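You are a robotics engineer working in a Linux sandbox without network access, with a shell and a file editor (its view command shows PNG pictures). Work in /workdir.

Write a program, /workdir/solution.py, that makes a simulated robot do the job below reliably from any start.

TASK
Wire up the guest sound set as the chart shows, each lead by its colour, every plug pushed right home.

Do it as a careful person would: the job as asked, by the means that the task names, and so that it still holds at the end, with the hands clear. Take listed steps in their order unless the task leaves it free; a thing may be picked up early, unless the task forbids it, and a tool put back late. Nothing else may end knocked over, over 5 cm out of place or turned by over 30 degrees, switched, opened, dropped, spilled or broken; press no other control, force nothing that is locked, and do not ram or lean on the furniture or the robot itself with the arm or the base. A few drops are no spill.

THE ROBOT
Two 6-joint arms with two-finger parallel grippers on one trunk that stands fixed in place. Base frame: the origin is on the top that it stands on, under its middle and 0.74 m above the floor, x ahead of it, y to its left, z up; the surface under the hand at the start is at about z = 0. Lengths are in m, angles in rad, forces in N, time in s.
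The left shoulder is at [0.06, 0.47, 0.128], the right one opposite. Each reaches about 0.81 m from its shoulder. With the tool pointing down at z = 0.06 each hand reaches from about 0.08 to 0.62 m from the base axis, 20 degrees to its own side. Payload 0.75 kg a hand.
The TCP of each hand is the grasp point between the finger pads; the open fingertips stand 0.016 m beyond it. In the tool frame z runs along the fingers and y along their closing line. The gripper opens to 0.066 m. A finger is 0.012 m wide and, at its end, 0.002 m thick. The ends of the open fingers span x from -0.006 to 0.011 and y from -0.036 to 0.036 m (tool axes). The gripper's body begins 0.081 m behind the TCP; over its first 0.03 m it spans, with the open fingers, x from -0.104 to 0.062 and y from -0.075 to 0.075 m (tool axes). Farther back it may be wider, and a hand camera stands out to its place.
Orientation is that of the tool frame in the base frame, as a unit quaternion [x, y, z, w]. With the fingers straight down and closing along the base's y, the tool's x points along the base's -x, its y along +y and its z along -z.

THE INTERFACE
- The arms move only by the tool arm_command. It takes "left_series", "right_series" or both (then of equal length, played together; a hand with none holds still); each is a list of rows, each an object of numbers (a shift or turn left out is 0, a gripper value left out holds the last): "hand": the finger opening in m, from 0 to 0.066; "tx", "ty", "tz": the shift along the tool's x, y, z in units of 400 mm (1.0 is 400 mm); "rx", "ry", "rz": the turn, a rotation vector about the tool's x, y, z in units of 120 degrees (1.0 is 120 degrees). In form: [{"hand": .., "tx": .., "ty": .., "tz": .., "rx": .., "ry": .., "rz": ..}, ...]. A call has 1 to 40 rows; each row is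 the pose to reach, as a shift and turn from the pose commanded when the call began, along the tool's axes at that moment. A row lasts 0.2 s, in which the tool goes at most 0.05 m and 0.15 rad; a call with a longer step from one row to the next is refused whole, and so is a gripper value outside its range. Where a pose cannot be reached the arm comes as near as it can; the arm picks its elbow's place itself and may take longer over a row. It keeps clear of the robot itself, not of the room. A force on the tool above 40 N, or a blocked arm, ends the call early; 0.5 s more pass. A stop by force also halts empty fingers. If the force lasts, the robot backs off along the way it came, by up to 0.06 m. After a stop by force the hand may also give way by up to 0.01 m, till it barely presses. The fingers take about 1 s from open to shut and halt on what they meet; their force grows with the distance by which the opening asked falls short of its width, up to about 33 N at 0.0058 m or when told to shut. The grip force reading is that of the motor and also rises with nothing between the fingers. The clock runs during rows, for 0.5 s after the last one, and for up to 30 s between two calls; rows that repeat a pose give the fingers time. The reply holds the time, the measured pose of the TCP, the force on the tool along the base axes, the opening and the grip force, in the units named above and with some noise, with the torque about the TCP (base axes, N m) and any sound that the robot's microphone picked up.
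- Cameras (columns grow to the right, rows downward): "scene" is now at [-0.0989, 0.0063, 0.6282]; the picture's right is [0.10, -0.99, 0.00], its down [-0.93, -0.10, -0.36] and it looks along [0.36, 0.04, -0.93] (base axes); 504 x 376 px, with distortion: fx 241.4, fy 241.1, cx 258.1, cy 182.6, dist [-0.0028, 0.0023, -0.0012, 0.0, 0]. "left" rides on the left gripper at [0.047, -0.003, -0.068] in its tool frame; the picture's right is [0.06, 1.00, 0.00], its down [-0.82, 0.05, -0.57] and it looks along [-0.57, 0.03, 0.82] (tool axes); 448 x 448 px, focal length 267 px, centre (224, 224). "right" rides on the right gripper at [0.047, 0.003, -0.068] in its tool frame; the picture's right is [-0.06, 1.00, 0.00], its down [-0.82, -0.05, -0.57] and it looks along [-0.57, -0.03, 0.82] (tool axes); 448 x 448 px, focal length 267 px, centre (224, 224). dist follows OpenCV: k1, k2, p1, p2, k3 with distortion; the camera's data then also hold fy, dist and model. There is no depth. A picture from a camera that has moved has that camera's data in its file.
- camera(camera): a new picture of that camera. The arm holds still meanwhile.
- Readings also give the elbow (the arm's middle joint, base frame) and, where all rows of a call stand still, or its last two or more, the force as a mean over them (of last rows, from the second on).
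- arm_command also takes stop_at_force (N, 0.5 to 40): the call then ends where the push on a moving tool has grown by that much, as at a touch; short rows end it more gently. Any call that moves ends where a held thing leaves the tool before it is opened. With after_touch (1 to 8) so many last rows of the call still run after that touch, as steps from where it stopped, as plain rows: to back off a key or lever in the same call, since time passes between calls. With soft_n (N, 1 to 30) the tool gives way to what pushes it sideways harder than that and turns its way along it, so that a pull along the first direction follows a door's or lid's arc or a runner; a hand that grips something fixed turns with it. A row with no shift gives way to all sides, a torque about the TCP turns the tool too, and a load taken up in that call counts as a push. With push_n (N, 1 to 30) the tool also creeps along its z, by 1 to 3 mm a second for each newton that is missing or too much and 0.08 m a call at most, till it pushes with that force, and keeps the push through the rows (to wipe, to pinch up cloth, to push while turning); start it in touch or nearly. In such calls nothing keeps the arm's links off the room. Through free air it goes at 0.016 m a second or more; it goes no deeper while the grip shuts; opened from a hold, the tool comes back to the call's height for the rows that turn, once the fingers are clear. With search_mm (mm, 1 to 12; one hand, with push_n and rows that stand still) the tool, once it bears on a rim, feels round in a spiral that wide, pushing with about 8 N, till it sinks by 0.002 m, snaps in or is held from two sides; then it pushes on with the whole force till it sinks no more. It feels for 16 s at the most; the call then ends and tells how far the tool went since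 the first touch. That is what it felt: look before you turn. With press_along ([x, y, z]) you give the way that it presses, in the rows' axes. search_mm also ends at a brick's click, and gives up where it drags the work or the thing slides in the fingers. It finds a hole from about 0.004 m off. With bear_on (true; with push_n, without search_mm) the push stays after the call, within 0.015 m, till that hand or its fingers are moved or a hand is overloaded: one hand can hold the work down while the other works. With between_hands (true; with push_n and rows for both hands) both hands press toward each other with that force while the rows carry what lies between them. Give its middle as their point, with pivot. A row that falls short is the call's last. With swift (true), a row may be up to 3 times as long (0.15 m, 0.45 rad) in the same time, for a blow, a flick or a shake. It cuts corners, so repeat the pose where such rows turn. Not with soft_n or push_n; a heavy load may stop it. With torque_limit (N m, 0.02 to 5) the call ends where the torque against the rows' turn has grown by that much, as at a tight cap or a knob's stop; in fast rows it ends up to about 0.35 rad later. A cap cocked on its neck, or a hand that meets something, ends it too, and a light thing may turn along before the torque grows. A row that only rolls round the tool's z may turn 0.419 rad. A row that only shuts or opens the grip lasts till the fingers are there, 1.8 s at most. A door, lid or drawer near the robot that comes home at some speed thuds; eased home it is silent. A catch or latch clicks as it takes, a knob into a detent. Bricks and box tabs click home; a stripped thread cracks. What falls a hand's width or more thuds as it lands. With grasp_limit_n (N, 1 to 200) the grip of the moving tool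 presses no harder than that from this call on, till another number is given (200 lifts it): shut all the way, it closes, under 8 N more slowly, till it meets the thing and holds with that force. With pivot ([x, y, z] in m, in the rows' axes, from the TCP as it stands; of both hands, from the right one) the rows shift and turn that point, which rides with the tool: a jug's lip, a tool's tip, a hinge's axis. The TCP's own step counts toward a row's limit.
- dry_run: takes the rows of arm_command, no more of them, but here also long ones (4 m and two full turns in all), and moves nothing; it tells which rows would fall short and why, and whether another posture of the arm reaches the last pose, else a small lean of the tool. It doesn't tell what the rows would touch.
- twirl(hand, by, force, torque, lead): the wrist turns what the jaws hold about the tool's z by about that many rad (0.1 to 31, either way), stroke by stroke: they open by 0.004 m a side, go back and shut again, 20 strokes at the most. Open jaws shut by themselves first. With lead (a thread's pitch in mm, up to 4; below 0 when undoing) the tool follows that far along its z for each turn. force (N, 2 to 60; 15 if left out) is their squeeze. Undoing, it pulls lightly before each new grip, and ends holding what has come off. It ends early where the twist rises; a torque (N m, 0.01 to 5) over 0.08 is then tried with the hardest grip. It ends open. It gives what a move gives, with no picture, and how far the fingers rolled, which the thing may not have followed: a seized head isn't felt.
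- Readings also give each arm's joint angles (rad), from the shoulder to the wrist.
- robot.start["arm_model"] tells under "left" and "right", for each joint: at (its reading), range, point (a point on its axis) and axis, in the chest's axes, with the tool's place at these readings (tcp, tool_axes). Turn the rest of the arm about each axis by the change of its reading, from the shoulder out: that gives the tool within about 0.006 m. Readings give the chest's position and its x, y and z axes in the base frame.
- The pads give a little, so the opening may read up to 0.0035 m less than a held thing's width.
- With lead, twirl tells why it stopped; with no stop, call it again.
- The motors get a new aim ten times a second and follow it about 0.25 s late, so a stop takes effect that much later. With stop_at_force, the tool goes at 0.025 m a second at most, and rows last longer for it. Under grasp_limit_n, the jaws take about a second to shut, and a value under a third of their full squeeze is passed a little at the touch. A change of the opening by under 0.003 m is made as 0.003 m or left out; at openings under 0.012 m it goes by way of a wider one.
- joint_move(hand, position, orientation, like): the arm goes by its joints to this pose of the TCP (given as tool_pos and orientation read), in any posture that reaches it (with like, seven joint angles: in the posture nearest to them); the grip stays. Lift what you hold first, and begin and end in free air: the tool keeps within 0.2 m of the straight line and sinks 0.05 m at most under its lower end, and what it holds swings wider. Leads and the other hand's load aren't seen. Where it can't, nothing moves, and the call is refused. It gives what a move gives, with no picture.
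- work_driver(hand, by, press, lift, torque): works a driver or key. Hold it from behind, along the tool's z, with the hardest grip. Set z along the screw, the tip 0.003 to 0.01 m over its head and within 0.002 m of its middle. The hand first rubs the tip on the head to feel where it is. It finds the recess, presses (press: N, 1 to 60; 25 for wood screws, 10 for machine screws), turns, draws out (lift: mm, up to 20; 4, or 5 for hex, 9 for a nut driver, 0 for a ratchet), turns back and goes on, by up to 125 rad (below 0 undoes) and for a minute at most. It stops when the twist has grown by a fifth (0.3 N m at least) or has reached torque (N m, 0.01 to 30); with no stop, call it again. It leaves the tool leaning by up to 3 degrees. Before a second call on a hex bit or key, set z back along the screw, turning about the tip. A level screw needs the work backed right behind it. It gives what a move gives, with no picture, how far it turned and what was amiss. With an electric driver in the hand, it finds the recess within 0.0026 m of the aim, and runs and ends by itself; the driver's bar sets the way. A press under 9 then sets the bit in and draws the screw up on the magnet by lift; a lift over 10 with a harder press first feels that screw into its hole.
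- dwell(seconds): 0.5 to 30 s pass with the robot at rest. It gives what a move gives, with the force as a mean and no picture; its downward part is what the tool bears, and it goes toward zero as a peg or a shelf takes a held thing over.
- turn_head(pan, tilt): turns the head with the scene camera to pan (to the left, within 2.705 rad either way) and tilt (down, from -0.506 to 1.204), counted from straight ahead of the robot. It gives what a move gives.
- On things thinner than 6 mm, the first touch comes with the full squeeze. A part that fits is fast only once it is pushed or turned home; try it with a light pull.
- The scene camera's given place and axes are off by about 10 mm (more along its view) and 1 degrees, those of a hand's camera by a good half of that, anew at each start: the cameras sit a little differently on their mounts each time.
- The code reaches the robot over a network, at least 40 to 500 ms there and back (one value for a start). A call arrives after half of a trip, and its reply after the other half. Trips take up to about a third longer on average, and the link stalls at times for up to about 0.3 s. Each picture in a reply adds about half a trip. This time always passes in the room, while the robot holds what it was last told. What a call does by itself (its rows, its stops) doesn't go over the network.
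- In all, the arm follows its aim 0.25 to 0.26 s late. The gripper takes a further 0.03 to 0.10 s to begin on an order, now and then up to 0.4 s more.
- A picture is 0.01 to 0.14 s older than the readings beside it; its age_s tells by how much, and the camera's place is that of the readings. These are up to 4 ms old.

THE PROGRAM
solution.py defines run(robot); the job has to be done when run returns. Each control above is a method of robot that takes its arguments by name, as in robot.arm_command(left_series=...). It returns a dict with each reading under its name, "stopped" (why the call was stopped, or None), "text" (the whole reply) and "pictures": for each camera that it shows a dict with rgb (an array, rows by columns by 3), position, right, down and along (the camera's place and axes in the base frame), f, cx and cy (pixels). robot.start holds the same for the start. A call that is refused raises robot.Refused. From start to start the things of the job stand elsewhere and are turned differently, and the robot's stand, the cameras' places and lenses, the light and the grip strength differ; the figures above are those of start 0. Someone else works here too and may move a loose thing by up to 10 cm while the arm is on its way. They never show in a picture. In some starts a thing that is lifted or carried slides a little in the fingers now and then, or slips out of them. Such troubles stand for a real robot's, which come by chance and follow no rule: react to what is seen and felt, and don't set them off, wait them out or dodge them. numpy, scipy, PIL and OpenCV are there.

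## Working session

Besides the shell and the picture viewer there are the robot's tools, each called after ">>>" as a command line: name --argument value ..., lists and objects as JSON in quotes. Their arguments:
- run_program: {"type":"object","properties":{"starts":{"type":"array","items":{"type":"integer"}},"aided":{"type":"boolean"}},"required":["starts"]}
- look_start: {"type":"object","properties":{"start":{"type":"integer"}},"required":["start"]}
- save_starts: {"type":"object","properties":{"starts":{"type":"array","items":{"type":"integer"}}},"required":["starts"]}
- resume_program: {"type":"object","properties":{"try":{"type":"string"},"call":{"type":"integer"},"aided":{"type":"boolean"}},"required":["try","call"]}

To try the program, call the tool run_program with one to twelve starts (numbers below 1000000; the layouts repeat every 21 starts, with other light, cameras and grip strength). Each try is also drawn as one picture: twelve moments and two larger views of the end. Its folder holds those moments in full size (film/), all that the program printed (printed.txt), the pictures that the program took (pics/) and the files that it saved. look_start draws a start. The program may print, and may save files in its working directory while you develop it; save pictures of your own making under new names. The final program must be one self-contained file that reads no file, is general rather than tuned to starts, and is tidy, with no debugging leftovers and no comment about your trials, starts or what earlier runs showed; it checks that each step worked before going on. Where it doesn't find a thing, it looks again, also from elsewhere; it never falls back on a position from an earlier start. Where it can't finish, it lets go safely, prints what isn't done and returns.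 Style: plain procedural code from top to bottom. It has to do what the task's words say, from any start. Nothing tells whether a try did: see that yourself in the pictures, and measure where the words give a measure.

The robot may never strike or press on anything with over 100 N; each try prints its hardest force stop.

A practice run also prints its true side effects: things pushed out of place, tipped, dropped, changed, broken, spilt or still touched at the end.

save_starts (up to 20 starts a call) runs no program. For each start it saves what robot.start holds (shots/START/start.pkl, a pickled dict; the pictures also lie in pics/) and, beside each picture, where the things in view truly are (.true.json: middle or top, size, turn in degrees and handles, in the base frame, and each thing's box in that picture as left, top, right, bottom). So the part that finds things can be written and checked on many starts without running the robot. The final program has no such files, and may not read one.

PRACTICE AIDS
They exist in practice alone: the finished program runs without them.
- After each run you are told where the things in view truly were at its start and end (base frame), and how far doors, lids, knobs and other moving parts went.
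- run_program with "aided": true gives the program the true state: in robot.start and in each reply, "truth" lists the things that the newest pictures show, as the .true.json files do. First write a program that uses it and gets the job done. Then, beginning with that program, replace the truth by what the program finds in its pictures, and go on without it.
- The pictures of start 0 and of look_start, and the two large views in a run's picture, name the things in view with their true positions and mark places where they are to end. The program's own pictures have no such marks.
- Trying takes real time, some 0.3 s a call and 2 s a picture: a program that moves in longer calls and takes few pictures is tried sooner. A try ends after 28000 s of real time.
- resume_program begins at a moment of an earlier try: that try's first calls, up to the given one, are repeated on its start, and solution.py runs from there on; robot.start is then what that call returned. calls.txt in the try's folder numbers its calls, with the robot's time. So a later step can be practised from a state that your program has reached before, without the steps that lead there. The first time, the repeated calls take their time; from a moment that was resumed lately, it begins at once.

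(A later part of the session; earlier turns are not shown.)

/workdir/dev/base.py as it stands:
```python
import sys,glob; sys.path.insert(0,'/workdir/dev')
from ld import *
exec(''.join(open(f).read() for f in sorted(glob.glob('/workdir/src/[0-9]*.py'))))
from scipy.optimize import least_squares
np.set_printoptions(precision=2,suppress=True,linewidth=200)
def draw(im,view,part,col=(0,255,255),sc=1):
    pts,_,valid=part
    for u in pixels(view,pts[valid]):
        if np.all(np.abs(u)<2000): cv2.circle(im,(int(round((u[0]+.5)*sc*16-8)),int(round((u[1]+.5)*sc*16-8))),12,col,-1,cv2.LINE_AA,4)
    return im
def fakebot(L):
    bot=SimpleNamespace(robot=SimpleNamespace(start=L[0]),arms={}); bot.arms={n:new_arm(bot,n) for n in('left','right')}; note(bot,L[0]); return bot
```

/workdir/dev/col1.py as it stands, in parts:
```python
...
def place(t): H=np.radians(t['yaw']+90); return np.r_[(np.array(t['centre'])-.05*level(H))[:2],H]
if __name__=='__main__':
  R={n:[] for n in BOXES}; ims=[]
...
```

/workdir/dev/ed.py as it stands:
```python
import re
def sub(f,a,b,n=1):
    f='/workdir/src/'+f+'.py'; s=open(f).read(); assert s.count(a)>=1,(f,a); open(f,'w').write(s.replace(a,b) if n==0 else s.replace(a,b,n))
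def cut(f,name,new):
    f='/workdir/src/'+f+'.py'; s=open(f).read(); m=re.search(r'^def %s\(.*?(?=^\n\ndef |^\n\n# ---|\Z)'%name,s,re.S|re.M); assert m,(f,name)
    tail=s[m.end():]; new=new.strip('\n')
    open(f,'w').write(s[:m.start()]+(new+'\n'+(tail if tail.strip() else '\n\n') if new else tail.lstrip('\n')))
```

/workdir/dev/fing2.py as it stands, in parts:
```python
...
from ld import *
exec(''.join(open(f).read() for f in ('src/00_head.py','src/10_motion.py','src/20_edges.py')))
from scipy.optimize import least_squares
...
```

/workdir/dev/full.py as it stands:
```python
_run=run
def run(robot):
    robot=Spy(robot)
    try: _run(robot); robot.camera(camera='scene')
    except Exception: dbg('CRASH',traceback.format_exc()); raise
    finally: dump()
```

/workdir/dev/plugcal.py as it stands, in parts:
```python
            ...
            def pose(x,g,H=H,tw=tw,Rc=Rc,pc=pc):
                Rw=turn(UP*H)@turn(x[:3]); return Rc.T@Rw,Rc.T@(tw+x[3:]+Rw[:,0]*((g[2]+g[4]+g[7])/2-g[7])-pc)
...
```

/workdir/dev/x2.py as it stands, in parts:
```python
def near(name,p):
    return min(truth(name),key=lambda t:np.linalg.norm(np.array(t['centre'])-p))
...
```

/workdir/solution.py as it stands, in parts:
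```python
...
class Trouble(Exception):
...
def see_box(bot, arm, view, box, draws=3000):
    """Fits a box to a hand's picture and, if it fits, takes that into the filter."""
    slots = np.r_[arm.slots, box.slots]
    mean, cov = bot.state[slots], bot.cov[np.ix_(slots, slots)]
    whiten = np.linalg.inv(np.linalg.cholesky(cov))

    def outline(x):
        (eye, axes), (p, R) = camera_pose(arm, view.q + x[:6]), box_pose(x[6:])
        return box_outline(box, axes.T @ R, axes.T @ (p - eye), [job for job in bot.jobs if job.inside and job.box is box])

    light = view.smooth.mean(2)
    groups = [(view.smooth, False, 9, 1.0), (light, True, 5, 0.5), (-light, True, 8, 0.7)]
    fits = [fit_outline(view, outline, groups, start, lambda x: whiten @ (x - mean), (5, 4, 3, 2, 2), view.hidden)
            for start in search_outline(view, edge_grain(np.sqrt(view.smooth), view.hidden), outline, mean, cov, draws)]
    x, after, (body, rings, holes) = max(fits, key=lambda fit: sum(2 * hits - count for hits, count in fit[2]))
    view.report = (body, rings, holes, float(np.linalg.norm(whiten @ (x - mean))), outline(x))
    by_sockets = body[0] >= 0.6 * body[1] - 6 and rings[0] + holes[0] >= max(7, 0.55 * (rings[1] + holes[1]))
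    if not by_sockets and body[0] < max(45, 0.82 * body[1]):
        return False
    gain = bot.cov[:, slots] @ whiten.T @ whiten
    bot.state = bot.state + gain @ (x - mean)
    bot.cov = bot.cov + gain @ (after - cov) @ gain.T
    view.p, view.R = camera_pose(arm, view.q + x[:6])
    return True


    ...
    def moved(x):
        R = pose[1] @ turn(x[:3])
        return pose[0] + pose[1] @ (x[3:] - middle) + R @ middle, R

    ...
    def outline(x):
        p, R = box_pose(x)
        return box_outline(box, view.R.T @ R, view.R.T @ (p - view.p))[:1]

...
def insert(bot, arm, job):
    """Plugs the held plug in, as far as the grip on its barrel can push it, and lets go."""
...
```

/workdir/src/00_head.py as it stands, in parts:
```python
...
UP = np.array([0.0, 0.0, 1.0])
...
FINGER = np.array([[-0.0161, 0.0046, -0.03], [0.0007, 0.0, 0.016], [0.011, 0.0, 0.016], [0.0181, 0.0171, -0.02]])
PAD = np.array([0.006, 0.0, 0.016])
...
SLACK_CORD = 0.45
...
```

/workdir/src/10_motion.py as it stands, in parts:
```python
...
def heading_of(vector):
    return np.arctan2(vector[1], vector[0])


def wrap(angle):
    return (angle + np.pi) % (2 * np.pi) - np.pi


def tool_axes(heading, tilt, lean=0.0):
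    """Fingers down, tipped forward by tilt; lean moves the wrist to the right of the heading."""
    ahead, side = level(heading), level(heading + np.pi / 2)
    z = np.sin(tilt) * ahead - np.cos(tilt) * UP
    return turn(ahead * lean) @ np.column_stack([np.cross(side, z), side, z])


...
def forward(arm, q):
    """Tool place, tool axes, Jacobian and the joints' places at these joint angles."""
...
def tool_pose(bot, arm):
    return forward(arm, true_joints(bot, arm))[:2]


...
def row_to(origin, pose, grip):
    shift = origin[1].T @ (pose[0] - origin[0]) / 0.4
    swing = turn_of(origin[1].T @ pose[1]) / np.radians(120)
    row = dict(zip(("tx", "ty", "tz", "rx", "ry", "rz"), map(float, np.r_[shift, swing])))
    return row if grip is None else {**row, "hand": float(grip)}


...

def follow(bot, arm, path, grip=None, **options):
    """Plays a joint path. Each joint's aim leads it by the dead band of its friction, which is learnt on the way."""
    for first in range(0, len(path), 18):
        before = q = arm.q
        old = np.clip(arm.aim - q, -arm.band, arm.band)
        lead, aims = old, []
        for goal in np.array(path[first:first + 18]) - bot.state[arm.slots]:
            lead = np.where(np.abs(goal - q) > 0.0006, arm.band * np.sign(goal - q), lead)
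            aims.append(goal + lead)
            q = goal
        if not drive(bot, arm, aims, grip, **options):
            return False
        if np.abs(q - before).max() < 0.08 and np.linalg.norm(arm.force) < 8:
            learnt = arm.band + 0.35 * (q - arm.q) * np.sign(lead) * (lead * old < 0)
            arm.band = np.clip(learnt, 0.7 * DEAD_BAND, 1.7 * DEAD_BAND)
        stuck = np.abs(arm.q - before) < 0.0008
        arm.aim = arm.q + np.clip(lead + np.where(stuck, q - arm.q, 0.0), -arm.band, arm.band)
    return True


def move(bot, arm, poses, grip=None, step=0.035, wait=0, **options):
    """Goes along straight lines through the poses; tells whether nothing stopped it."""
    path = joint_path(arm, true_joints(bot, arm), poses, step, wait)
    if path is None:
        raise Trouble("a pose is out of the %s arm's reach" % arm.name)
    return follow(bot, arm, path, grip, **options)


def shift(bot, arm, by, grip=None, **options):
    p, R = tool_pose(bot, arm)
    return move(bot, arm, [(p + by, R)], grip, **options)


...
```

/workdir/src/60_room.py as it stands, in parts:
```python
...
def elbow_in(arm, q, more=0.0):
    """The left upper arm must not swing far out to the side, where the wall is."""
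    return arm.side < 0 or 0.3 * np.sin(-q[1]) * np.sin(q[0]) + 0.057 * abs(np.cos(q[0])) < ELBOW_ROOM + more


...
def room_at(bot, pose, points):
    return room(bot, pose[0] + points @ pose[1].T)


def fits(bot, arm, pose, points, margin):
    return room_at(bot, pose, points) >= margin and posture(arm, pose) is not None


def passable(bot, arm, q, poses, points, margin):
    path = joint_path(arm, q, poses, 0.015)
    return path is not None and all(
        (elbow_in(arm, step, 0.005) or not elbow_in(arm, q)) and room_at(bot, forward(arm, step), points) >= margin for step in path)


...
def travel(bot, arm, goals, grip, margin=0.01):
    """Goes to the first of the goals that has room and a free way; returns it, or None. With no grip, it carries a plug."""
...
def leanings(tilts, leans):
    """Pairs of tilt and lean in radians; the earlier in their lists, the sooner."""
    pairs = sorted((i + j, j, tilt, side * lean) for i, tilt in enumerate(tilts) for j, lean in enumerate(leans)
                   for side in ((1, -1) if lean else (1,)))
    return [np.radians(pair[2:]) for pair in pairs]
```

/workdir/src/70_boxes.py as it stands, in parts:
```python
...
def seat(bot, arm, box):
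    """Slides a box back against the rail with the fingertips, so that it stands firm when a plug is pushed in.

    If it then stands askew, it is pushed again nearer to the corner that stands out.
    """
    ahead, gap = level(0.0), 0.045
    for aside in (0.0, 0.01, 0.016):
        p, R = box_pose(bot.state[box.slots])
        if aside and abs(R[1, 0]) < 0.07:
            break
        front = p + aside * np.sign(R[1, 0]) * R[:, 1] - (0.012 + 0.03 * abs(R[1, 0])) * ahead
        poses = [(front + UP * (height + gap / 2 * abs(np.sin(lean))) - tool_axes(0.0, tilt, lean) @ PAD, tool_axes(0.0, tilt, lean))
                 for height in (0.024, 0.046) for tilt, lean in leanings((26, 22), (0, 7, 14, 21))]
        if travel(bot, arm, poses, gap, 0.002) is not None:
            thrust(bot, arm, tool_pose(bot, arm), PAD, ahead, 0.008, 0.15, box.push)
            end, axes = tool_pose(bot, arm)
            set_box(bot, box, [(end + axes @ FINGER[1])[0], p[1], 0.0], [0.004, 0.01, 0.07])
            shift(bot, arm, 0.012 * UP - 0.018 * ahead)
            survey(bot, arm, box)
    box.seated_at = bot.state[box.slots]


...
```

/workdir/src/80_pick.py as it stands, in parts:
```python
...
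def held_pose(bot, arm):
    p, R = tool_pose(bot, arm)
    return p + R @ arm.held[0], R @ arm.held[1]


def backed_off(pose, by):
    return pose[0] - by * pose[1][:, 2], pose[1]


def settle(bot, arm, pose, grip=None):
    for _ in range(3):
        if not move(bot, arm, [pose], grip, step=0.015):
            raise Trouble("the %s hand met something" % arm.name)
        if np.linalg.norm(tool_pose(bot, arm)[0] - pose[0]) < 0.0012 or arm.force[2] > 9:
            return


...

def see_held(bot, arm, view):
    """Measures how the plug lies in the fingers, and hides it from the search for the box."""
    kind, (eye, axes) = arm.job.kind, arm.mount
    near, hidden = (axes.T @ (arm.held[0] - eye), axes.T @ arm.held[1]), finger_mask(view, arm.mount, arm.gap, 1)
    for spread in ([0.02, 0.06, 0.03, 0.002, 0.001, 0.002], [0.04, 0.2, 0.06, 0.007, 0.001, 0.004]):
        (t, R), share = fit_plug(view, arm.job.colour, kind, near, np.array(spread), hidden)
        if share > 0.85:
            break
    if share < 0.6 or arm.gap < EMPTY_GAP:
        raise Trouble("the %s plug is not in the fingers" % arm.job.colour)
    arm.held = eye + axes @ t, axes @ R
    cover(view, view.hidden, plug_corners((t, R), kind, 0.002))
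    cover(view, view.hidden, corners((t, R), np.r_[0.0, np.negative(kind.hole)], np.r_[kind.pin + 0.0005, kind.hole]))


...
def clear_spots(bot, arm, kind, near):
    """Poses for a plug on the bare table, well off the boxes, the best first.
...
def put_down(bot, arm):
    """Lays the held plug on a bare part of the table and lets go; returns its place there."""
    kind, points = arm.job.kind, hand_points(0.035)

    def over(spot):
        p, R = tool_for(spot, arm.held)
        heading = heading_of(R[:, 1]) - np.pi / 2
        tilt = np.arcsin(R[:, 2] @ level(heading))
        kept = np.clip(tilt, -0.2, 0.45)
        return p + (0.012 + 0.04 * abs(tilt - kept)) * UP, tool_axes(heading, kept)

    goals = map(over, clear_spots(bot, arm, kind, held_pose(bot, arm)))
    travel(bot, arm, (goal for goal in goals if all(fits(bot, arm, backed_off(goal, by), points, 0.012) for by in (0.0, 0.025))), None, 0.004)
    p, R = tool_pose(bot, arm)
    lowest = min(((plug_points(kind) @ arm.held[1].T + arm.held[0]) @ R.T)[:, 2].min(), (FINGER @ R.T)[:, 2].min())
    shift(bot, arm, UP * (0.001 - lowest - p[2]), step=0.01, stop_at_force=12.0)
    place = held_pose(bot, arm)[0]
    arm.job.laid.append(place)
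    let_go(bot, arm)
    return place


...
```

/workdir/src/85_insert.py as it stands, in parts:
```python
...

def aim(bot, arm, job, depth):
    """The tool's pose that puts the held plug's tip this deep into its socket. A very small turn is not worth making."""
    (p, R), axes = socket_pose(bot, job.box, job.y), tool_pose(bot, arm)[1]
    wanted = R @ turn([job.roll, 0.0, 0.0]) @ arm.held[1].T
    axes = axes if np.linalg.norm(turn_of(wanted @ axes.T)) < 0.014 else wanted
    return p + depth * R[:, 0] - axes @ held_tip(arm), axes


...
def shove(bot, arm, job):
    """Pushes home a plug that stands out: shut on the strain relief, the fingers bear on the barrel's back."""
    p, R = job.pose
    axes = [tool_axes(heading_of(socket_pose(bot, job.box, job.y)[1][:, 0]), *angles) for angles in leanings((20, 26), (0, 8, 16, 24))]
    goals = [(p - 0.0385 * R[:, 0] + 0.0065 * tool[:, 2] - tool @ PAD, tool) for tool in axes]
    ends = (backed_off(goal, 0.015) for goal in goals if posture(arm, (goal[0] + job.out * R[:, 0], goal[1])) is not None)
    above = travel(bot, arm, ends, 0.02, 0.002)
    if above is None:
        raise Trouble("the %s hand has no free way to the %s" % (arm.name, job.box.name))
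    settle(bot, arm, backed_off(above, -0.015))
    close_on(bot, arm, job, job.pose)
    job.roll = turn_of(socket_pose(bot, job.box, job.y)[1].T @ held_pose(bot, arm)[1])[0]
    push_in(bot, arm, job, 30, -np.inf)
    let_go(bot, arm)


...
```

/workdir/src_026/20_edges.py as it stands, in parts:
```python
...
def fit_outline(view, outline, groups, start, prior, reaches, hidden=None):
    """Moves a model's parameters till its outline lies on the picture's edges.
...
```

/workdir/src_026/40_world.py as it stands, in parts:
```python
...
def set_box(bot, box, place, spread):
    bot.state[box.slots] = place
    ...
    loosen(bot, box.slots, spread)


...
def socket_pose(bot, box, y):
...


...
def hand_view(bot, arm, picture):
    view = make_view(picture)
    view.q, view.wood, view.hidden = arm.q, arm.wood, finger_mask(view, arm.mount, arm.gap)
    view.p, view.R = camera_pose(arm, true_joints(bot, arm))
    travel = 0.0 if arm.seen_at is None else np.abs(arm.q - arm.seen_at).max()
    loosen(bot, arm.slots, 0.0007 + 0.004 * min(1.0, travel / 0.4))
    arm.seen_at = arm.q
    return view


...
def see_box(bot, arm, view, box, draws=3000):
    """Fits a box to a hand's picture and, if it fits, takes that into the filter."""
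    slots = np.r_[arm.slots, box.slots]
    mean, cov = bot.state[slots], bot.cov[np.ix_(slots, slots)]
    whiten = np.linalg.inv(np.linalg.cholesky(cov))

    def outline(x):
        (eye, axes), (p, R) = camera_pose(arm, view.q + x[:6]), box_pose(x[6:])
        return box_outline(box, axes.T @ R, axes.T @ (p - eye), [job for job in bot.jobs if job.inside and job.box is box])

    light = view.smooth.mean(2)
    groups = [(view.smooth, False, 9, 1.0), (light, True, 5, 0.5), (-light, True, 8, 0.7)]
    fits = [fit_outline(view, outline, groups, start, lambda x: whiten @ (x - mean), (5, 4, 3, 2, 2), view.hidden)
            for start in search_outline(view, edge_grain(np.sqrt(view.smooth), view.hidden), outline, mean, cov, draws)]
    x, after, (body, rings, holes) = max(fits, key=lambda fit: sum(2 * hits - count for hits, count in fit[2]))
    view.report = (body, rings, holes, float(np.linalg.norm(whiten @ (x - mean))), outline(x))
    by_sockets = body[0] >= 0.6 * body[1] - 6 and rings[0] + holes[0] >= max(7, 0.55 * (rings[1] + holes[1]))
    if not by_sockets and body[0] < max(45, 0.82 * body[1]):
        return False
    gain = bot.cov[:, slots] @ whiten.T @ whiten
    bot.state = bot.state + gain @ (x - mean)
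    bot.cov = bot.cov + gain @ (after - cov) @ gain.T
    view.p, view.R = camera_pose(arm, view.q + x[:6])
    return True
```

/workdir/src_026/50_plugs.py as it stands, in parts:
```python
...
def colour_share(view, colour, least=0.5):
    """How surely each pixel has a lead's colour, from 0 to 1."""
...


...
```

```bash
cd /workdir; cat src/50_plugs.py src/55_scene.py src/57_chart.py
```

```text
# ---------------------------------------------------------------- plugs and cords in pictures

def world_pixels(view, points):
    return pixels(view, (np.asarray(points) - view.p) @ view.R)


def chroma(rgb):
    logs = np.log(np.maximum(rgb, 0) + 6)
    return logs[..., [0, 2]] - logs[..., [1]]


def table_colour(view):
    """The usual colour of the table before the boxes, which shows this camera's colour cast."""
    x, y = np.meshgrid(np.arange(0.08, 0.4, 0.005), np.arange(-0.35, 0.5, 0.005))
    uv = world_pixels(view, np.dstack([x, y, 0 * x]))
    rgb = sample(view.smooth, uv)[in_picture(view, uv)]
    return np.median(chroma(rgb[rgb.sum(1) > 0.6 * np.percentile(rgb.sum(1), 90)]), axis=0)


def colour_share(view, colour, least=0.5):
    """How surely each pixel has a lead's colour, from 0 to 1."""
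    hue, shift = np.array(COLOURS[colour].hue), chroma(view.smooth) - view.wood
    along, aside = shift @ hue / (hue @ hue), np.abs(shift @ [hue[1], -hue[0]]) / (hue @ hue)
    return (np.clip((along - least) / 0.2 + 0.5, 0, 1) * np.clip((0.5 * along - aside) / 0.1, 0, 1)).astype(np.float32)


def cover(view, mask, points):
    """Marks the hull of these points, given in the camera's frame, in a mask."""
    if points[:, 2].max() > 0.02:
        hull = cv2.convexHull(np.clip(pixels(view, points), -3000, 3000).astype(np.int32))
        cv2.fillConvexPoly(mask, hull, 1.0)


def corners(pose, low, high):
    return np.stack(np.meshgrid(*zip(low, high)), -1).reshape(-1, 3) @ pose[1].T + pose[0]


def plug_corners(pose, kind, margin):
    half = np.add(kind.across, margin)
    return corners(pose, np.r_[-BARREL - RELIEF - margin, -half], np.r_[margin, half])


def off_table(bot, view):
    """Where a picture shows boxes, what stands behind them, or plugs that are in already."""
    mask = np.zeros(view.rgb.shape[:2], np.float32)
    for box in bot.boxes.values():
        pose = box_pose(bot.state[box.slots])
        hull = corners(pose, [0.006, -box.width / 2, 0.0], [BOX_DEPTH, box.width / 2, box.height + 0.01])
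        cover(view, mask, (hull - view.p) @ view.R)
    for job in bot.jobs:
        if job.inside:
            cover(view, mask, (plug_corners(socket_pose(bot, job.box, job.y), job.kind, 0.005) - view.p) @ view.R)
    return mask


def table_grid(low, high, height, pitch):
    x, y = np.meshgrid(np.arange(low[0], high[0], pitch), np.arange(low[1], high[1], pitch))
    return np.dstack([x, y, np.full_like(x, height)])


def find_plugs(bot, view, colour, kind, low, high, least=0.5):
    """Plugs of a colour lying on the table between low and high, best first, as (score, pose)."""
    pitch, wide = 0.0015, kind.across[0]
    grid = table_grid(np.subtract(low, 0.04), np.add(high, 0.04), kind.across[1], pitch)
    uv = world_pixels(view, grid)
    share = sample(colour_share(view, colour, least) * (1 - off_table(bot, view)), uv) * in_picture(view, uv)
    dx, dy = np.meshgrid(*[np.arange(-24, 25) * pitch] * 2)
    scores, headings = [], np.radians(np.arange(0, 360, 7.5))
    for heading in headings:
        along, aside = dx * np.cos(heading) + dy * np.sin(heading), np.abs(dy * np.cos(heading) - dx * np.sin(heading))
        zones = ((1.0, (np.abs(along) < 0.014) & (aside < wide - 0.0005)),
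                 (0.3, (along < -0.017) & (along > -0.034) & (aside < 0.002)),
                 (-0.8, (np.abs(along + 0.007) < 0.025) & (np.abs(aside - wide - 0.005) < 0.0025)),
                 (-0.6, (along > 0.019) & (along < 0.03) & (aside < 0.004)))
        scores.append(cv2.filter2D(share, -1, sum(weight * zone / zone.sum() for weight, zone in zones)))
    best, way, found = np.max(scores, axis=0), np.argmax(scores, axis=0), []
    while len(found) < 4:
        at = np.unravel_index(best.argmax(), best.shape)
        if best[at] < 0.55:
            break
        heading = wrap(headings[way[at]])
        found.append((float(best[at]), (grid[at] + BARREL / 2 * level(heading), turn(UP * heading))))
        away = (grid - grid[at]) @ turn(UP * heading)
        best[(np.abs(away[..., 0]) < 0.03) & (np.abs(away[..., 1]) < 1.7 * wide)] = 0.0
    return found


def plug_outline(kind, R, t):
    """The silhouette of a plug's coloured part, whose frame is R, t in the camera's frame."""
    (wide, high), at = kind.across, lambda x: t + x * R[:, 0]
    if kind.flat:
        barrel = rounded_box(R, t, [-BARREL, -wide, -high], [0.0, wide, high], 0.002, (14, 10, 4))
    else:
        barrel = joined([flanks(R, t, (0.0015 - BARREL, wide), (-0.0015, wide), 16),
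                         rim(R, t, 0.0, 1, wide, 0.0013, 32), rim(R, t, -BARREL, -1, wide, 0.0013, 32)])
    relief = flanks(R, t, (-BARREL - RELIEF, 0.0027), (-BARREL, 0.004), 8)
    return joined([clear_of(barrel, at(-BARREL - 0.002), at(-BARREL - 0.02), 0.0044),
                   clear_of(relief, at(0.003 - BARREL), at(0.01 - BARREL), high + 0.0005)])


def fit_plug(view, colour, kind, pose, spread, hidden):
    """Fits a plug near a pose in the camera's frame; spread is in turns about and shifts along its axes.

    Returns the pose and the share of its outline that lies on edges.
    """
    middle = np.array([BARREL / 2, 0.0, 0.0])

    def moved(x):
        R = pose[1] @ turn(x[:3])
        return pose[0] + pose[1] @ (x[3:] - middle) + R @ middle, R

    outline = lambda x: [plug_outline(kind, *moved(x)[::-1])]
    groups = [(view.smooth @ np.float32(COLOURS[colour].tint), True, 7, 0.5)]
    starts = search_outline(view, edge_grain(3 * colour_share(view, colour), hidden), outline, np.zeros(6),
                            np.diag(np.square(spread)), 4000, keep=2)
    fits = [fit_outline(view, outline, groups, start, lambda x: x / spread, (5, 4, 3, 2, 2), hidden) for start in starts]
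    x, cov, [(hits, count)] = max(fits, key=lambda fit: 2 * fit[2][0][0] - fit[2][0][1])
    view.plug_report = (hits, count, x, np.sqrt(np.diag(cov)), outline(x))
    return moved(x), hits / max(count, 30)


def fit_lying(view, colour, kind, pose, slip):
    """Refines the pose of a plug that lies within slip of a guess; None if it is not there."""
    near = view.R.T @ (pose[0] - view.p), view.R.T @ pose[1]
    (t, R), share = fit_plug(view, colour, kind, near, np.array([0.06, 0.06, 0.04 + 15 * slip, slip, slip, 0.003]), view.hidden)
    return (view.p + view.R @ t, view.R @ R) if share > 0.65 else None


# ---------------------------------------------------------------- the head's camera

def scene_view(bot):
    view = make_view(bot.robot.camera(camera="scene")["pictures"]["scene"])
    view.wood = table_colour(view)
    return view


def paint_share(view, paint):
    """How surely each pixel has a box's paint, judged against the table's colour and brightness."""
    shift, light = chroma(view.smooth) - view.wood, view.smooth.sum(2) + 1
    table = sample(light, world_pixels(view, table_grid((0.1, -0.3), (0.3, 0.35), 0.0, 0.005)))
    bright = np.log(light / np.median(table))
    ramp = lambda value, low, high: np.clip((value - low) / (high - low), 0, 1)
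    share = {"green": ramp(shift @ [-0.9, -0.45], 0.12, 0.35), "orange": ramp(shift @ [0.5, -0.85], 0.15, 0.4),
             "black": ramp(bright, -0.45, -0.85) * ramp(shift @ [-0.9, -0.45], 0.35, 0.12),
             "grey": ramp(shift @ [-0.45, 0.89], 0.07, 0.17) * ramp(bright, -0.9, -0.6)}[paint]
    share = cv2.morphologyEx(share.astype(np.float32), cv2.MORPH_OPEN, np.ones((2, 2), np.uint8))
    return cv2.morphologyEx(share, cv2.MORPH_CLOSE, np.ones((5, 5), np.uint8))


def find_box(view, box, right, left):
    """A box's x, y and heading in the head's picture, with y between right and left; or None."""
    share, w, h = paint_share(view, box.paint), box.width / 2, box.height
    across, steps = np.arange(0.005 - w, w, 0.01), np.linspace(0.1, 0.9, 4)
    inside = np.array([[s * BOX_DEPTH, y, h] for s in steps for y in across]
                      + [[0.0, y, s * h] for s in steps[:3] for y in across])
    outside = np.array([[-0.01, y, 0.0] for y in np.linspace(-w, w, 7)]
                       + [[s * BOX_DEPTH, side * (w + 0.01), 0.0] for s in steps for side in (1, -1)])
    grid, best = table_grid((0.2, right), (0.5, left), 0.0, 0.007).reshape(-1, 1, 3), (0.0, None)
    for heading in np.radians(np.arange(-40, 41, 8)):
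        at = lambda points: sample(share, world_pixels(view, grid + points @ turn(UP * heading).T))
        score = at(inside).mean(1) - np.minimum(at(outside), at(outside + h * UP)).mean(1)
        best = max(best, (score.max(), np.r_[grid[score.argmax(), 0, :2], heading]), key=lambda pair: pair[0])
    if best[0] < 0.35:
        return None

    def outline(x):
        p, R = box_pose(x)
        return box_outline(box, view.R.T @ R, view.R.T @ (p - view.p))[:1]

    spread = np.array([0.006, 0.01, 0.12])
    start = search_outline(view, edge_grain(np.sqrt(view.smooth), 0 * share), outline, best[1], np.diag(spread ** 2), 2000)[0]
    return fit_outline(view, outline, [(view.smooth, False, 6, 1.0)], start, lambda x: (x - best[1]) / spread, (2, 2, 1))[0]


def find_boxes(bot, view):
    """The boxes' places by name. The two pale boxes are told apart by the end of the row at which they stand."""
    places = {name: find_box(view, box, -0.45, 0.55) for name, box in bot.boxes.items() if box.paint != "grey"}
    if any(place is None for place in places.values()):
        return None
    ys = [place[1] for place in places.values()]
    places["jingle player"] = find_box(view, bot.boxes["jingle player"], max(ys) + 0.05, max(ys) + 0.27)
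    places["field recorder"] = find_box(view, bot.boxes["field recorder"], min(ys) - 0.27, min(ys) - 0.05)
    return None if any(place is None for place in places.values()) else places


# ---------------------------------------------------------------- the chart

def chart_lines(bot, view):
    """The colour, against the paper, of the line that hangs from each socket on the chart; or None.

    The chart draws the boxes as panels in the order of BOXES. The green and the orange one give its place and scale.
    """
    front = box_pose(bot.state[bot.boxes["audio interface"].slots])[0]
    y, z = np.meshgrid(np.arange(0.45, -0.45, -0.002), np.arange(0.3, 0.02, -0.002))
    uv = world_pixels(view, front + np.dstack([np.full_like(y, 0.2), y, z]))
    shares = [sample(paint_share(view, paint), uv) for paint in ("green", "orange")]
    green, orange = (2 * cv2.GaussianBlur(share, (0, 0), 7, sigmaY=12) - cv2.blur(share, (61, 81)) for share in shares)
    pairs = np.minimum(green, np.roll(cv2.dilate(orange, np.ones((9, 41))), -100, axis=1)) * (z > 0.11)
    row, column = np.unravel_index(pairs.argmax(), pairs.shape)
    if pairs[row, column] < 0.4:
        return None
    grid = np.dstack(np.indices(z.shape)[::-1]).astype(float)
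    left, right = (np.average(grid, (0, 1), share * np.all(np.abs(grid - [column + step, row]) < [wide, 32], axis=2))
                   for share, step, wide in zip(shares, (0, 100), (20, 36)))
    across = (right - left) / 2
    aside, down = np.meshgrid(np.linspace(-0.09, 0.09, 7), np.linspace(0.62, 0.85, 6))

    def strip(place):
        at = (left + right) / 2 + (place + aside)[..., None] * across + down[..., None] * across[::-1] * [-1, 1]
        return chroma(sample(view.smooth, sample(np.float32(uv), at))).mean(0)

    paper = np.median(np.vstack([strip(-1.33), strip(1.33)]), axis=0)
    return [max(strip(place) - paper, key=np.linalg.norm) for place in CHART_SOCKETS]


def read_chart(bot):
    """One job for each plug. On each side the small boxes come first, from the outside in, and then the interface's
    sockets, from the middle out, so that no cord is wound round another."""
    sockets = [(box, *socket) for box in bot.boxes.values() for socket in box.sockets]
    places = [socket_pose(bot, box, y)[0][1] - bot.state[bot.boxes["audio interface"].slots][1] for box, _, y, _ in sockets]
    for pan, tilt in HEAD_POSES:
        bot.robot.turn_head(pan=pan, tilt=tilt)
        leads = {colour: [] for colour in COLOURS}
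        for k, line in enumerate(chart_lines(bot, scene_view(bot)) or []):
            leads[min(COLOURS, key=lambda colour: abs(wrap(heading_of(line) - COLOURS[colour].ink)))].append(k)
        if all(len(ends) == 2 and sockets[ends[0]][3] == sockets[ends[1]][3] for ends in leads.values()):
            break
    else:
        raise Trouble("the chart cannot be read")
    jobs = []
    for colour, ends in leads.items():
        side = places[ends[0]] + places[ends[1]]
        for k in ends:
            box, label, y, kind = sockets[k]
            order = (side < 0, len(box.sockets), abs(y), -abs(places[k]))
            jobs.append(SimpleNamespace(colour=colour, box=box, label=label, y=y, kind=KINDS[kind], order=order, slack=0.0, laid=[],
                                        arm=bot.arms["left" if side > 0 else "right"], inside=False, home=False))
    return sorted(jobs, key=lambda job: job.order)
```

```bash
cd /workdir; cp -r src src_031; cat > /tmp/e.py <<'E'
import sys; sys.path.insert(0,'/workdir/dev')
from ed import *
sub('40_world','''    view.report = (body, rings, holes, float(np.linalg.norm(whiten @ (x - mean))), outline(x))
''','')
sub('50_plugs','''    view.plug_report = (hits, count, x, np.sqrt(np.diag(cov)), outline(x))
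''','')
sub('50_plugs','x, cov, [(hits, count)] = max','x, _, [(hits, count)] = max')
E
python3 /tmp/e.py
cat > dev/devsrc.py <<'E'
import glob
def devsrc():
    s=''.join(open(f).read() for f in sorted(glob.glob('/workdir/src/[0-9]*.py')))
    for a,b in (("    by_sockets = ","    view.report = (body, rings, holes, float(np.linalg.norm(whiten @ (x - mean))), outline(x))\n"),
                ("    return moved(x), hits / max","    view.plug_report = (hits, count, x, np.sqrt(np.diag(_)), outline(x))\n")):
        assert s.count(a)==1; s=s.replace(a,b+a)
    return s
if __name__=='__main__': print(devsrc())
E
cat > dev/mk.sh <<'E'
#!/bin/bash
cd /workdir; (python3 dev/devsrc.py; cat dev/logger.py "$@") > solution.py; python3 -m py_compile solution.py && rm -rf __pycache__
E
sed -i "s|^exec(''.join(open(f).read() for f in sorted(glob.glob('/workdir/src/\[0-9\]\*.py'))))|from devsrc import devsrc; exec(devsrc())|" dev/base.py; head -4 dev/base.py
cat > dev/lint.py <<'E'
import ast,glob,builtins,re,collections
src=''.join(open(f).read() for f in sorted(glob.glob('/workdir/src/[0-9]*.py')))
t=ast.parse(src)
loads=collections.Counter(n.id for n in ast.walk(t) if isinstance(n,ast.Name) and isinstance(n.ctx,ast.Load))
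top=set()
for n in t.body:
    if isinstance(n,(ast.FunctionDef,ast.ClassDef)): top.add(n.name)
    elif isinstance(n,ast.Assign): top|={m.id for x in n.targets for m in ast.walk(x) if isinstance(m,ast.Name)}
    elif isinstance(n,(ast.Import,ast.ImportFrom)): top|={a.asname or a.name for a in n.names}
print('unused top',[n for n in top if not loads[n]])
for f in t.body:
    if isinstance(f,ast.FunctionDef):
        st={n.id for n in ast.walk(f) if isinstance(n,ast.Name) and isinstance(n.ctx,ast.Store)}|{a.arg for n in ast.walk(f) if isinstance(n,ast.arguments) for a in n.args+([n.vararg] if n.vararg else [])+([n.kwarg] if n.kwarg else [])}|{n.name for n in ast.walk(f) if isinstance(n,(ast.FunctionDef,ast.ExceptHandler)) and n is not f and n.name}
        ld={n.id for n in ast.walk(f) if isinstance(n,ast.Name) and isinstance(n.ctx,ast.Load)}
        if st-ld-{'_'}: print(f.name,'unused',st-ld-{'_'})
        if ld-st-top-set(dir(builtins)): print(f.name,'UNDEFINED',ld-st-top-set(dir(builtins)))
        if st&top: print(f.name,'shadows',st&top)
at_store={n.attr for n in ast.walk(t) if isinstance(n,ast.Attribute) and isinstance(n.ctx,ast.Store)}|{k.arg for n in ast.walk(t) if isinstance(n,ast.Call) and getattr(n.func,'id','') in('SimpleNamespace','dict') for k in n.keywords}
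at_load={n.attr for n in ast.walk(t) if isinstance(n,ast.Attribute) and isinstance(n.ctx,ast.Load)}
print('attrs never read',at_store-at_load)
# defaults never overridden
for f in t.body:
    if isinstance(f,ast.FunctionDef) and f.args.defaults:
        names=[a.arg for a in f.args.args]; d=names[-len(f.args.defaults):]
        calls=[c for c in ast.walk(t) if isinstance(c,ast.Call) and getattr(c.func,'id','')==f.name]
        for a in d:
            used=[len(c.args)>names.index(a) or any(k.arg in(a,None) for k in c.keywords) or any(isinstance(x,ast.Starred) for x in c.args) for c in calls]
            if not any(used): print(f.name,'default never overridden',a)
            if all(used): print(f.name,'default never used',a)
print('lines',src.count('\n'),'longest',max(map(len,src.split('\n'))),'over130',sum(len(l)>130 for l in src.split('\n')))
E
python3 dev/lint.py
```

```text
import sys,glob; sys.path.insert(0,'/workdir/dev')
from ld import *
from devsrc import devsrc; exec(devsrc())
from scipy.optimize import least_squares
unused top ['run']
row_to shadows {'shift'}
drive shadows {'aim'}
hand_view shadows {'travel'}
see_box shadows {'fits'}
colour_share shadows {'shift'}
fit_plug shadows {'fits'}
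paint_share shadows {'shift'}
see_held unused {'bot'}
attrs never read {None}
follow default never used grip
shift default never overridden grip
find_plugs default never overridden least
settle default never overridden grip
lines 1503 longest 150 over130 10
```

```bash
cd /workdir; cat > /tmp/e.py <<'E'
import sys; sys.path.insert(0,'/workdir/dev')
from ed import *
sub('10_motion','''    shift = origin[1].T @ (pose[0] - origin[0]) / 0.4''','''    offset = origin[1].T @ (pose[0] - origin[0]) / 0.4''')
sub('10_motion','np.r_[shift, swing]','np.r_[offset, swing]')
sub('10_motion','def follow(bot, arm, path, grip=None, **options)','def follow(bot, arm, path, grip, **options)')
sub('10_motion','''def shift(bot, arm, by, grip=None, **options):
    p, R = tool_pose(bot, arm)
    return move(bot, arm, [(p + by, R)], grip, **options)''','''def shift(bot, arm, by, **options):
    p, R = tool_pose(bot, arm)
    return move(bot, arm, [(p + by, R)], **options)''')
sub('40_world','travel = 0.0 if arm.seen_at','swing = 0.0 if arm.seen_at'); sub('40_world','travel / 0.4','swing / 0.4')
sub('40_world','''    fits = [fit_outline(view, outline, groups, start, lambda x: whiten @ (x - mean), (5, 4, 3, 2, 2), view.hidden)
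            for start''','''    found = [fit_outline(view, outline, groups, start, lambda x: whiten @ (x - mean), (5, 4, 3, 2, 2), view.hidden)
             for start''')
sub('40_world','max(fits,','max(found,')
sub('50_plugs','    fits = [fit_outline','    found = [fit_outline'); sub('50_plugs','max(fits,','max(found,')
sub('50_plugs','def colour_share(view, colour, least=0.5)','def colour_share(view, colour)')
sub('50_plugs','(along - least) / 0.2 + 0.5','(along - 0.4) / 0.2')
sub('50_plugs','hue, shift = np','hue, change = np'); sub('50_plugs','shift @ hue / (hue @ hue), np.abs(shift @','change @ hue / (hue @ hue), np.abs(change @')
sub('50_plugs','low, high, least=0.5)','low, high)'); sub('50_plugs','colour_share(view, colour, least)','colour_share(view, colour)')
sub('55_scene','shift, light =','change, light ='); sub('55_scene','ramp(shift @','ramp(change @',0)
sub('80_pick','def see_held(bot, arm, view)','def see_held(arm, view)'); sub('80_pick','see_held(bot, arm,','see_held(arm,',0); sub('85_insert','see_held(bot, arm,','see_held(arm,',0)
sub('80_pick','def settle(bot, arm, pose, grip=None)','def settle(bot, arm, pose)'); sub('80_pick','move(bot, arm, [pose], grip, step=0.015)','move(bot, arm, [pose], step=0.015)')
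sub('85_insert','def aim(bot','def tool_at(bot'); sub('85_insert','aim(bot, arm, job','tool_at(bot, arm, job',0)
E
python3 /tmp/e.py; python3 dev/lint.py; grep -n "see_held\|\baim(" dev/*.py | head; awk 'length>128 {print FILENAME": "FNR": "$0}' src/*.py
```

```text
unused top ['run']
attrs never read {None}
lines 1503 longest 150 over130 10
dev/x10.py:10:        goal=inverse(arm,*aim(bot,arm,job,-d-step,0.0),q)
dev/x10.py:15:            v=look(bot,arm); h=arm.held; see_held(bot,arm,v); dbg('     held',_held(arm)); arm.held=h
dev/x6.py:9:def see_held(bot,arm,view,job,spread):
dev/x6.py:52:        v=look(bot,arm); sh=see_held(bot,arm,v,job,[.01,.1,.05,.003,.001,.003]); shot('held',v)
dev/x6.py:55:    v=look(bot,arm); sh=see_held(bot,arm,v,job,[.005,.02,.01,.001,.0005,.001]); ok=see_box(bot,arm,v,job.box); shot(tag,v); m=miss(bot,arm,job)
dev/x6.py:58:def aim(bot,arm,job,off):
dev/x6.py:61:    g=aim(bot,arm,job,.035); p,R=tool_pose(bot,arm)
dev/x6.py:63:    move(bot,arm,[aim(bot,arm,job,.012)]); measure(bot,arm,job,'12')
dev/x6.py:65:        move(bot,arm,[aim(bot,arm,job,.004-.0005*k)]); m=measure(bot,arm,job,'4')
dev/x6a.py:8:            r=move(bot,arm,[aim(bot,arm,job,off)],step=.003); print('push',off,r['stopped'],[l for l in r['text'].split('\n') if 'click' in l or 'sound' in l or 'hear' in l])
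src/00_head.py: 20: LOOKOUTS = ((0.11, 0.22, -90), (0.2, 0.18, 10), (0.2, 0.05, -10), (0.05, 0.1, -130), (0.1, 0.1, 70), (0.11, -0.02, -90), (0.2, -0.15, -20))
src/57_chart.py: 51:             jobs.append(SimpleNamespace(colour=colour, box=box, label=label, y=y, kind=KINDS[kind], order=order, slack=0.0, laid=[],
src/60_room.py: 68:         (elbow_in(arm, step, 0.005) or not elbow_in(arm, q)) and room_at(bot, forward(arm, step), points) >= margin for step in path)
src/70_boxes.py: 33:         poses = [(p + R @ [-back, -aside * arm.side, up + rise], tool_axes(heading_of(R[:, 0]) + 7 * aside * arm.side, tilt, lean))
src/70_boxes.py: 54:         poses = [(front + UP * (height + gap / 2 * abs(np.sin(lean))) - tool_axes(0.0, tilt, lean) @ PAD, tool_axes(0.0, tilt, lean))
src/80_pick.py: 197:     anchors = [socket_pose(bot, job.box, job.y)[0] for job in bot.jobs if job.inside and job.arm is arm and job.colour != arm.job.colour]
src/80_pick.py: 203:         cost = (30 * np.where(in_picture(view, uv), sample(taken, uv), 0.05).mean(1) + 8 * np.linalg.norm(centres - near[0], axis=1)
src/80_pick.py: 222:     travel(bot, arm, (goal for goal in goals if all(fits(bot, arm, backed_off(goal, by), points, 0.012) for by in (0.0, 0.025))), None, 0.004)
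src/85_insert.py: 100:     axes = [tool_axes(heading_of(socket_pose(bot, job.box, job.y)[1][:, 0]), *angles) for angles in leanings((20, 26), (0, 8, 16, 24))]
src/85_insert.py: 117:     for out, spread in ((0.002, [0.02, 0.02, 0.02, 0.004, 0.0005, 0.0003]), (job.kind.pin / 2, [0.05, 0.06, 0.05, 0.3 * job.kind.pin, 0.001, 0.001])):
```

```bash
cd /workdir; cat > /tmp/e.py <<'E'
import sys; sys.path.insert(0,'/workdir/dev')
from ed import *
sub('00_head','(0.05, 0.1, -130), (0.1, 0.1, 70), (0.11,','(0.05, 0.1, -130),\n            (0.1, 0.1, 70), (0.11,')
sub('57_chart','''order=order, slack=0.0, laid=[],
                                        arm=bot.arms["left" if side > 0 else "right"], inside=False, home=False))''','''order=order,
                                        arm=bot.arms["left" if side > 0 else "right"],
                                        slack=0.0, laid=[], inside=False, home=False))''')
sub('60_room','''    return path is not None and all(
        (elbow_in(arm, step, 0.005) or not elbow_in(arm, q)) and room_at(bot, forward(arm, step), points) >= margin for step in path)''','''    return path is not None and all((elbow_in(arm, step, 0.005) or not elbow_in(arm, q))
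                                    and room_at(bot, forward(arm, step), points) >= margin for step in path)''')
sub('70_boxes','''up + rise], tool_axes(heading_of''','''up + rise],
                  tool_axes(heading_of''')
sub('70_boxes','''        poses = [(front + UP * (height + gap / 2 * abs(np.sin(lean))) - tool_axes(0.0, tilt, lean) @ PAD, tool_axes(0.0, tilt, lean))
                 for height in (0.024, 0.046) for tilt, lean in leanings((26, 22), (0, 7, 14, 21))]''','''        axes = [tool_axes(0.0, tilt, lean) for tilt, lean in leanings((26, 22), (0, 7, 14, 21))]
        poses = [(front + UP * (height + gap / 2 * abs(tool[2, 1])) - tool @ PAD, tool)
                 for height in (0.024, 0.046) for tool in axes]''')
sub('70_boxes','''            end, axes = tool_pose(bot, arm)
            set_box(bot, box, [(end + axes @ FINGER[1])[0]''','''            end, tool = tool_pose(bot, arm)
            set_box(bot, box, [(end + tool @ FINGER[1])[0]''')
sub('80_pick','''for job in bot.jobs if job.inside and job.arm is arm and job.colour''','''for job in bot.jobs
               if job.inside and job.arm is arm and job.colour''')
sub('80_pick','''0.05).mean(1) + 8 * np.linalg.norm(centres - near[0], axis=1)
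                + 0.4 * abs(wrap(heading - heading_of(near[1][:, 0]))) + tried + 50 * np.maximum(0, span - SLACK_CORD))''','''0.05).mean(1)
                + 8 * np.linalg.norm(centres - near[0], axis=1) + 0.4 * abs(wrap(heading - heading_of(near[1][:, 0])))
                + tried + 50 * np.maximum(0, span - SLACK_CORD))''')
sub('80_pick','''    goals = map(over, clear_spots(bot, arm, kind, held_pose(bot, arm)))
    travel(bot, arm, (goal for goal in goals if all(fits(bot, arm, backed_off(goal, by), points, 0.012) for by in (0.0, 0.025))), None, 0.004)''','''    goals = (goal for goal in map(over, clear_spots(bot, arm, kind, held_pose(bot, arm)))
             if all(fits(bot, arm, backed_off(goal, by), points, 0.012) for by in (0.0, 0.025)))
    travel(bot, arm, goals, None, 0.004)''')
sub('85_insert','''    p, R = job.pose
    axes = [tool_axes(heading_of(socket_pose(bot, job.box, job.y)[1][:, 0]), *angles) for angles''','''    (p, R), heading = job.pose, heading_of(socket_pose(bot, job.box, job.y)[1][:, 0])
    axes = [tool_axes(heading, *angles) for angles''')
sub('85_insert','0.0005, 0.0003]), (job.kind.pin / 2,','0.0005, 0.0003]),\n                        (job.kind.pin / 2,')
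E
python3 /tmp/e.py; python3 dev/lint.py; dev/mk.sh dev/full.py; python3 -c "
print([(n,n%21) for n in (100,201,302,403,504,605,706,807,908,1009,1110,1211,1312,1413,1514,1615,1716,1817,1918,2019,2120,2221,2322,2423)])"
```

```text
unused top ['run']
attrs never read {None}
lines 1511 longest 128 over130 0
[(100, 16), (201, 12), (302, 8), (403, 4), (504, 0), (605, 17), (706, 13), (807, 9), (908, 5), (1009, 1), (1110, 18), (1211, 14), (1312, 10), (1413, 6), (1514, 2), (1615, 19), (1716, 15), (1817, 11), (1918, 7), (2019, 3), (2120, 20), (2221, 16), (2322, 12), (2423, 8)]
```

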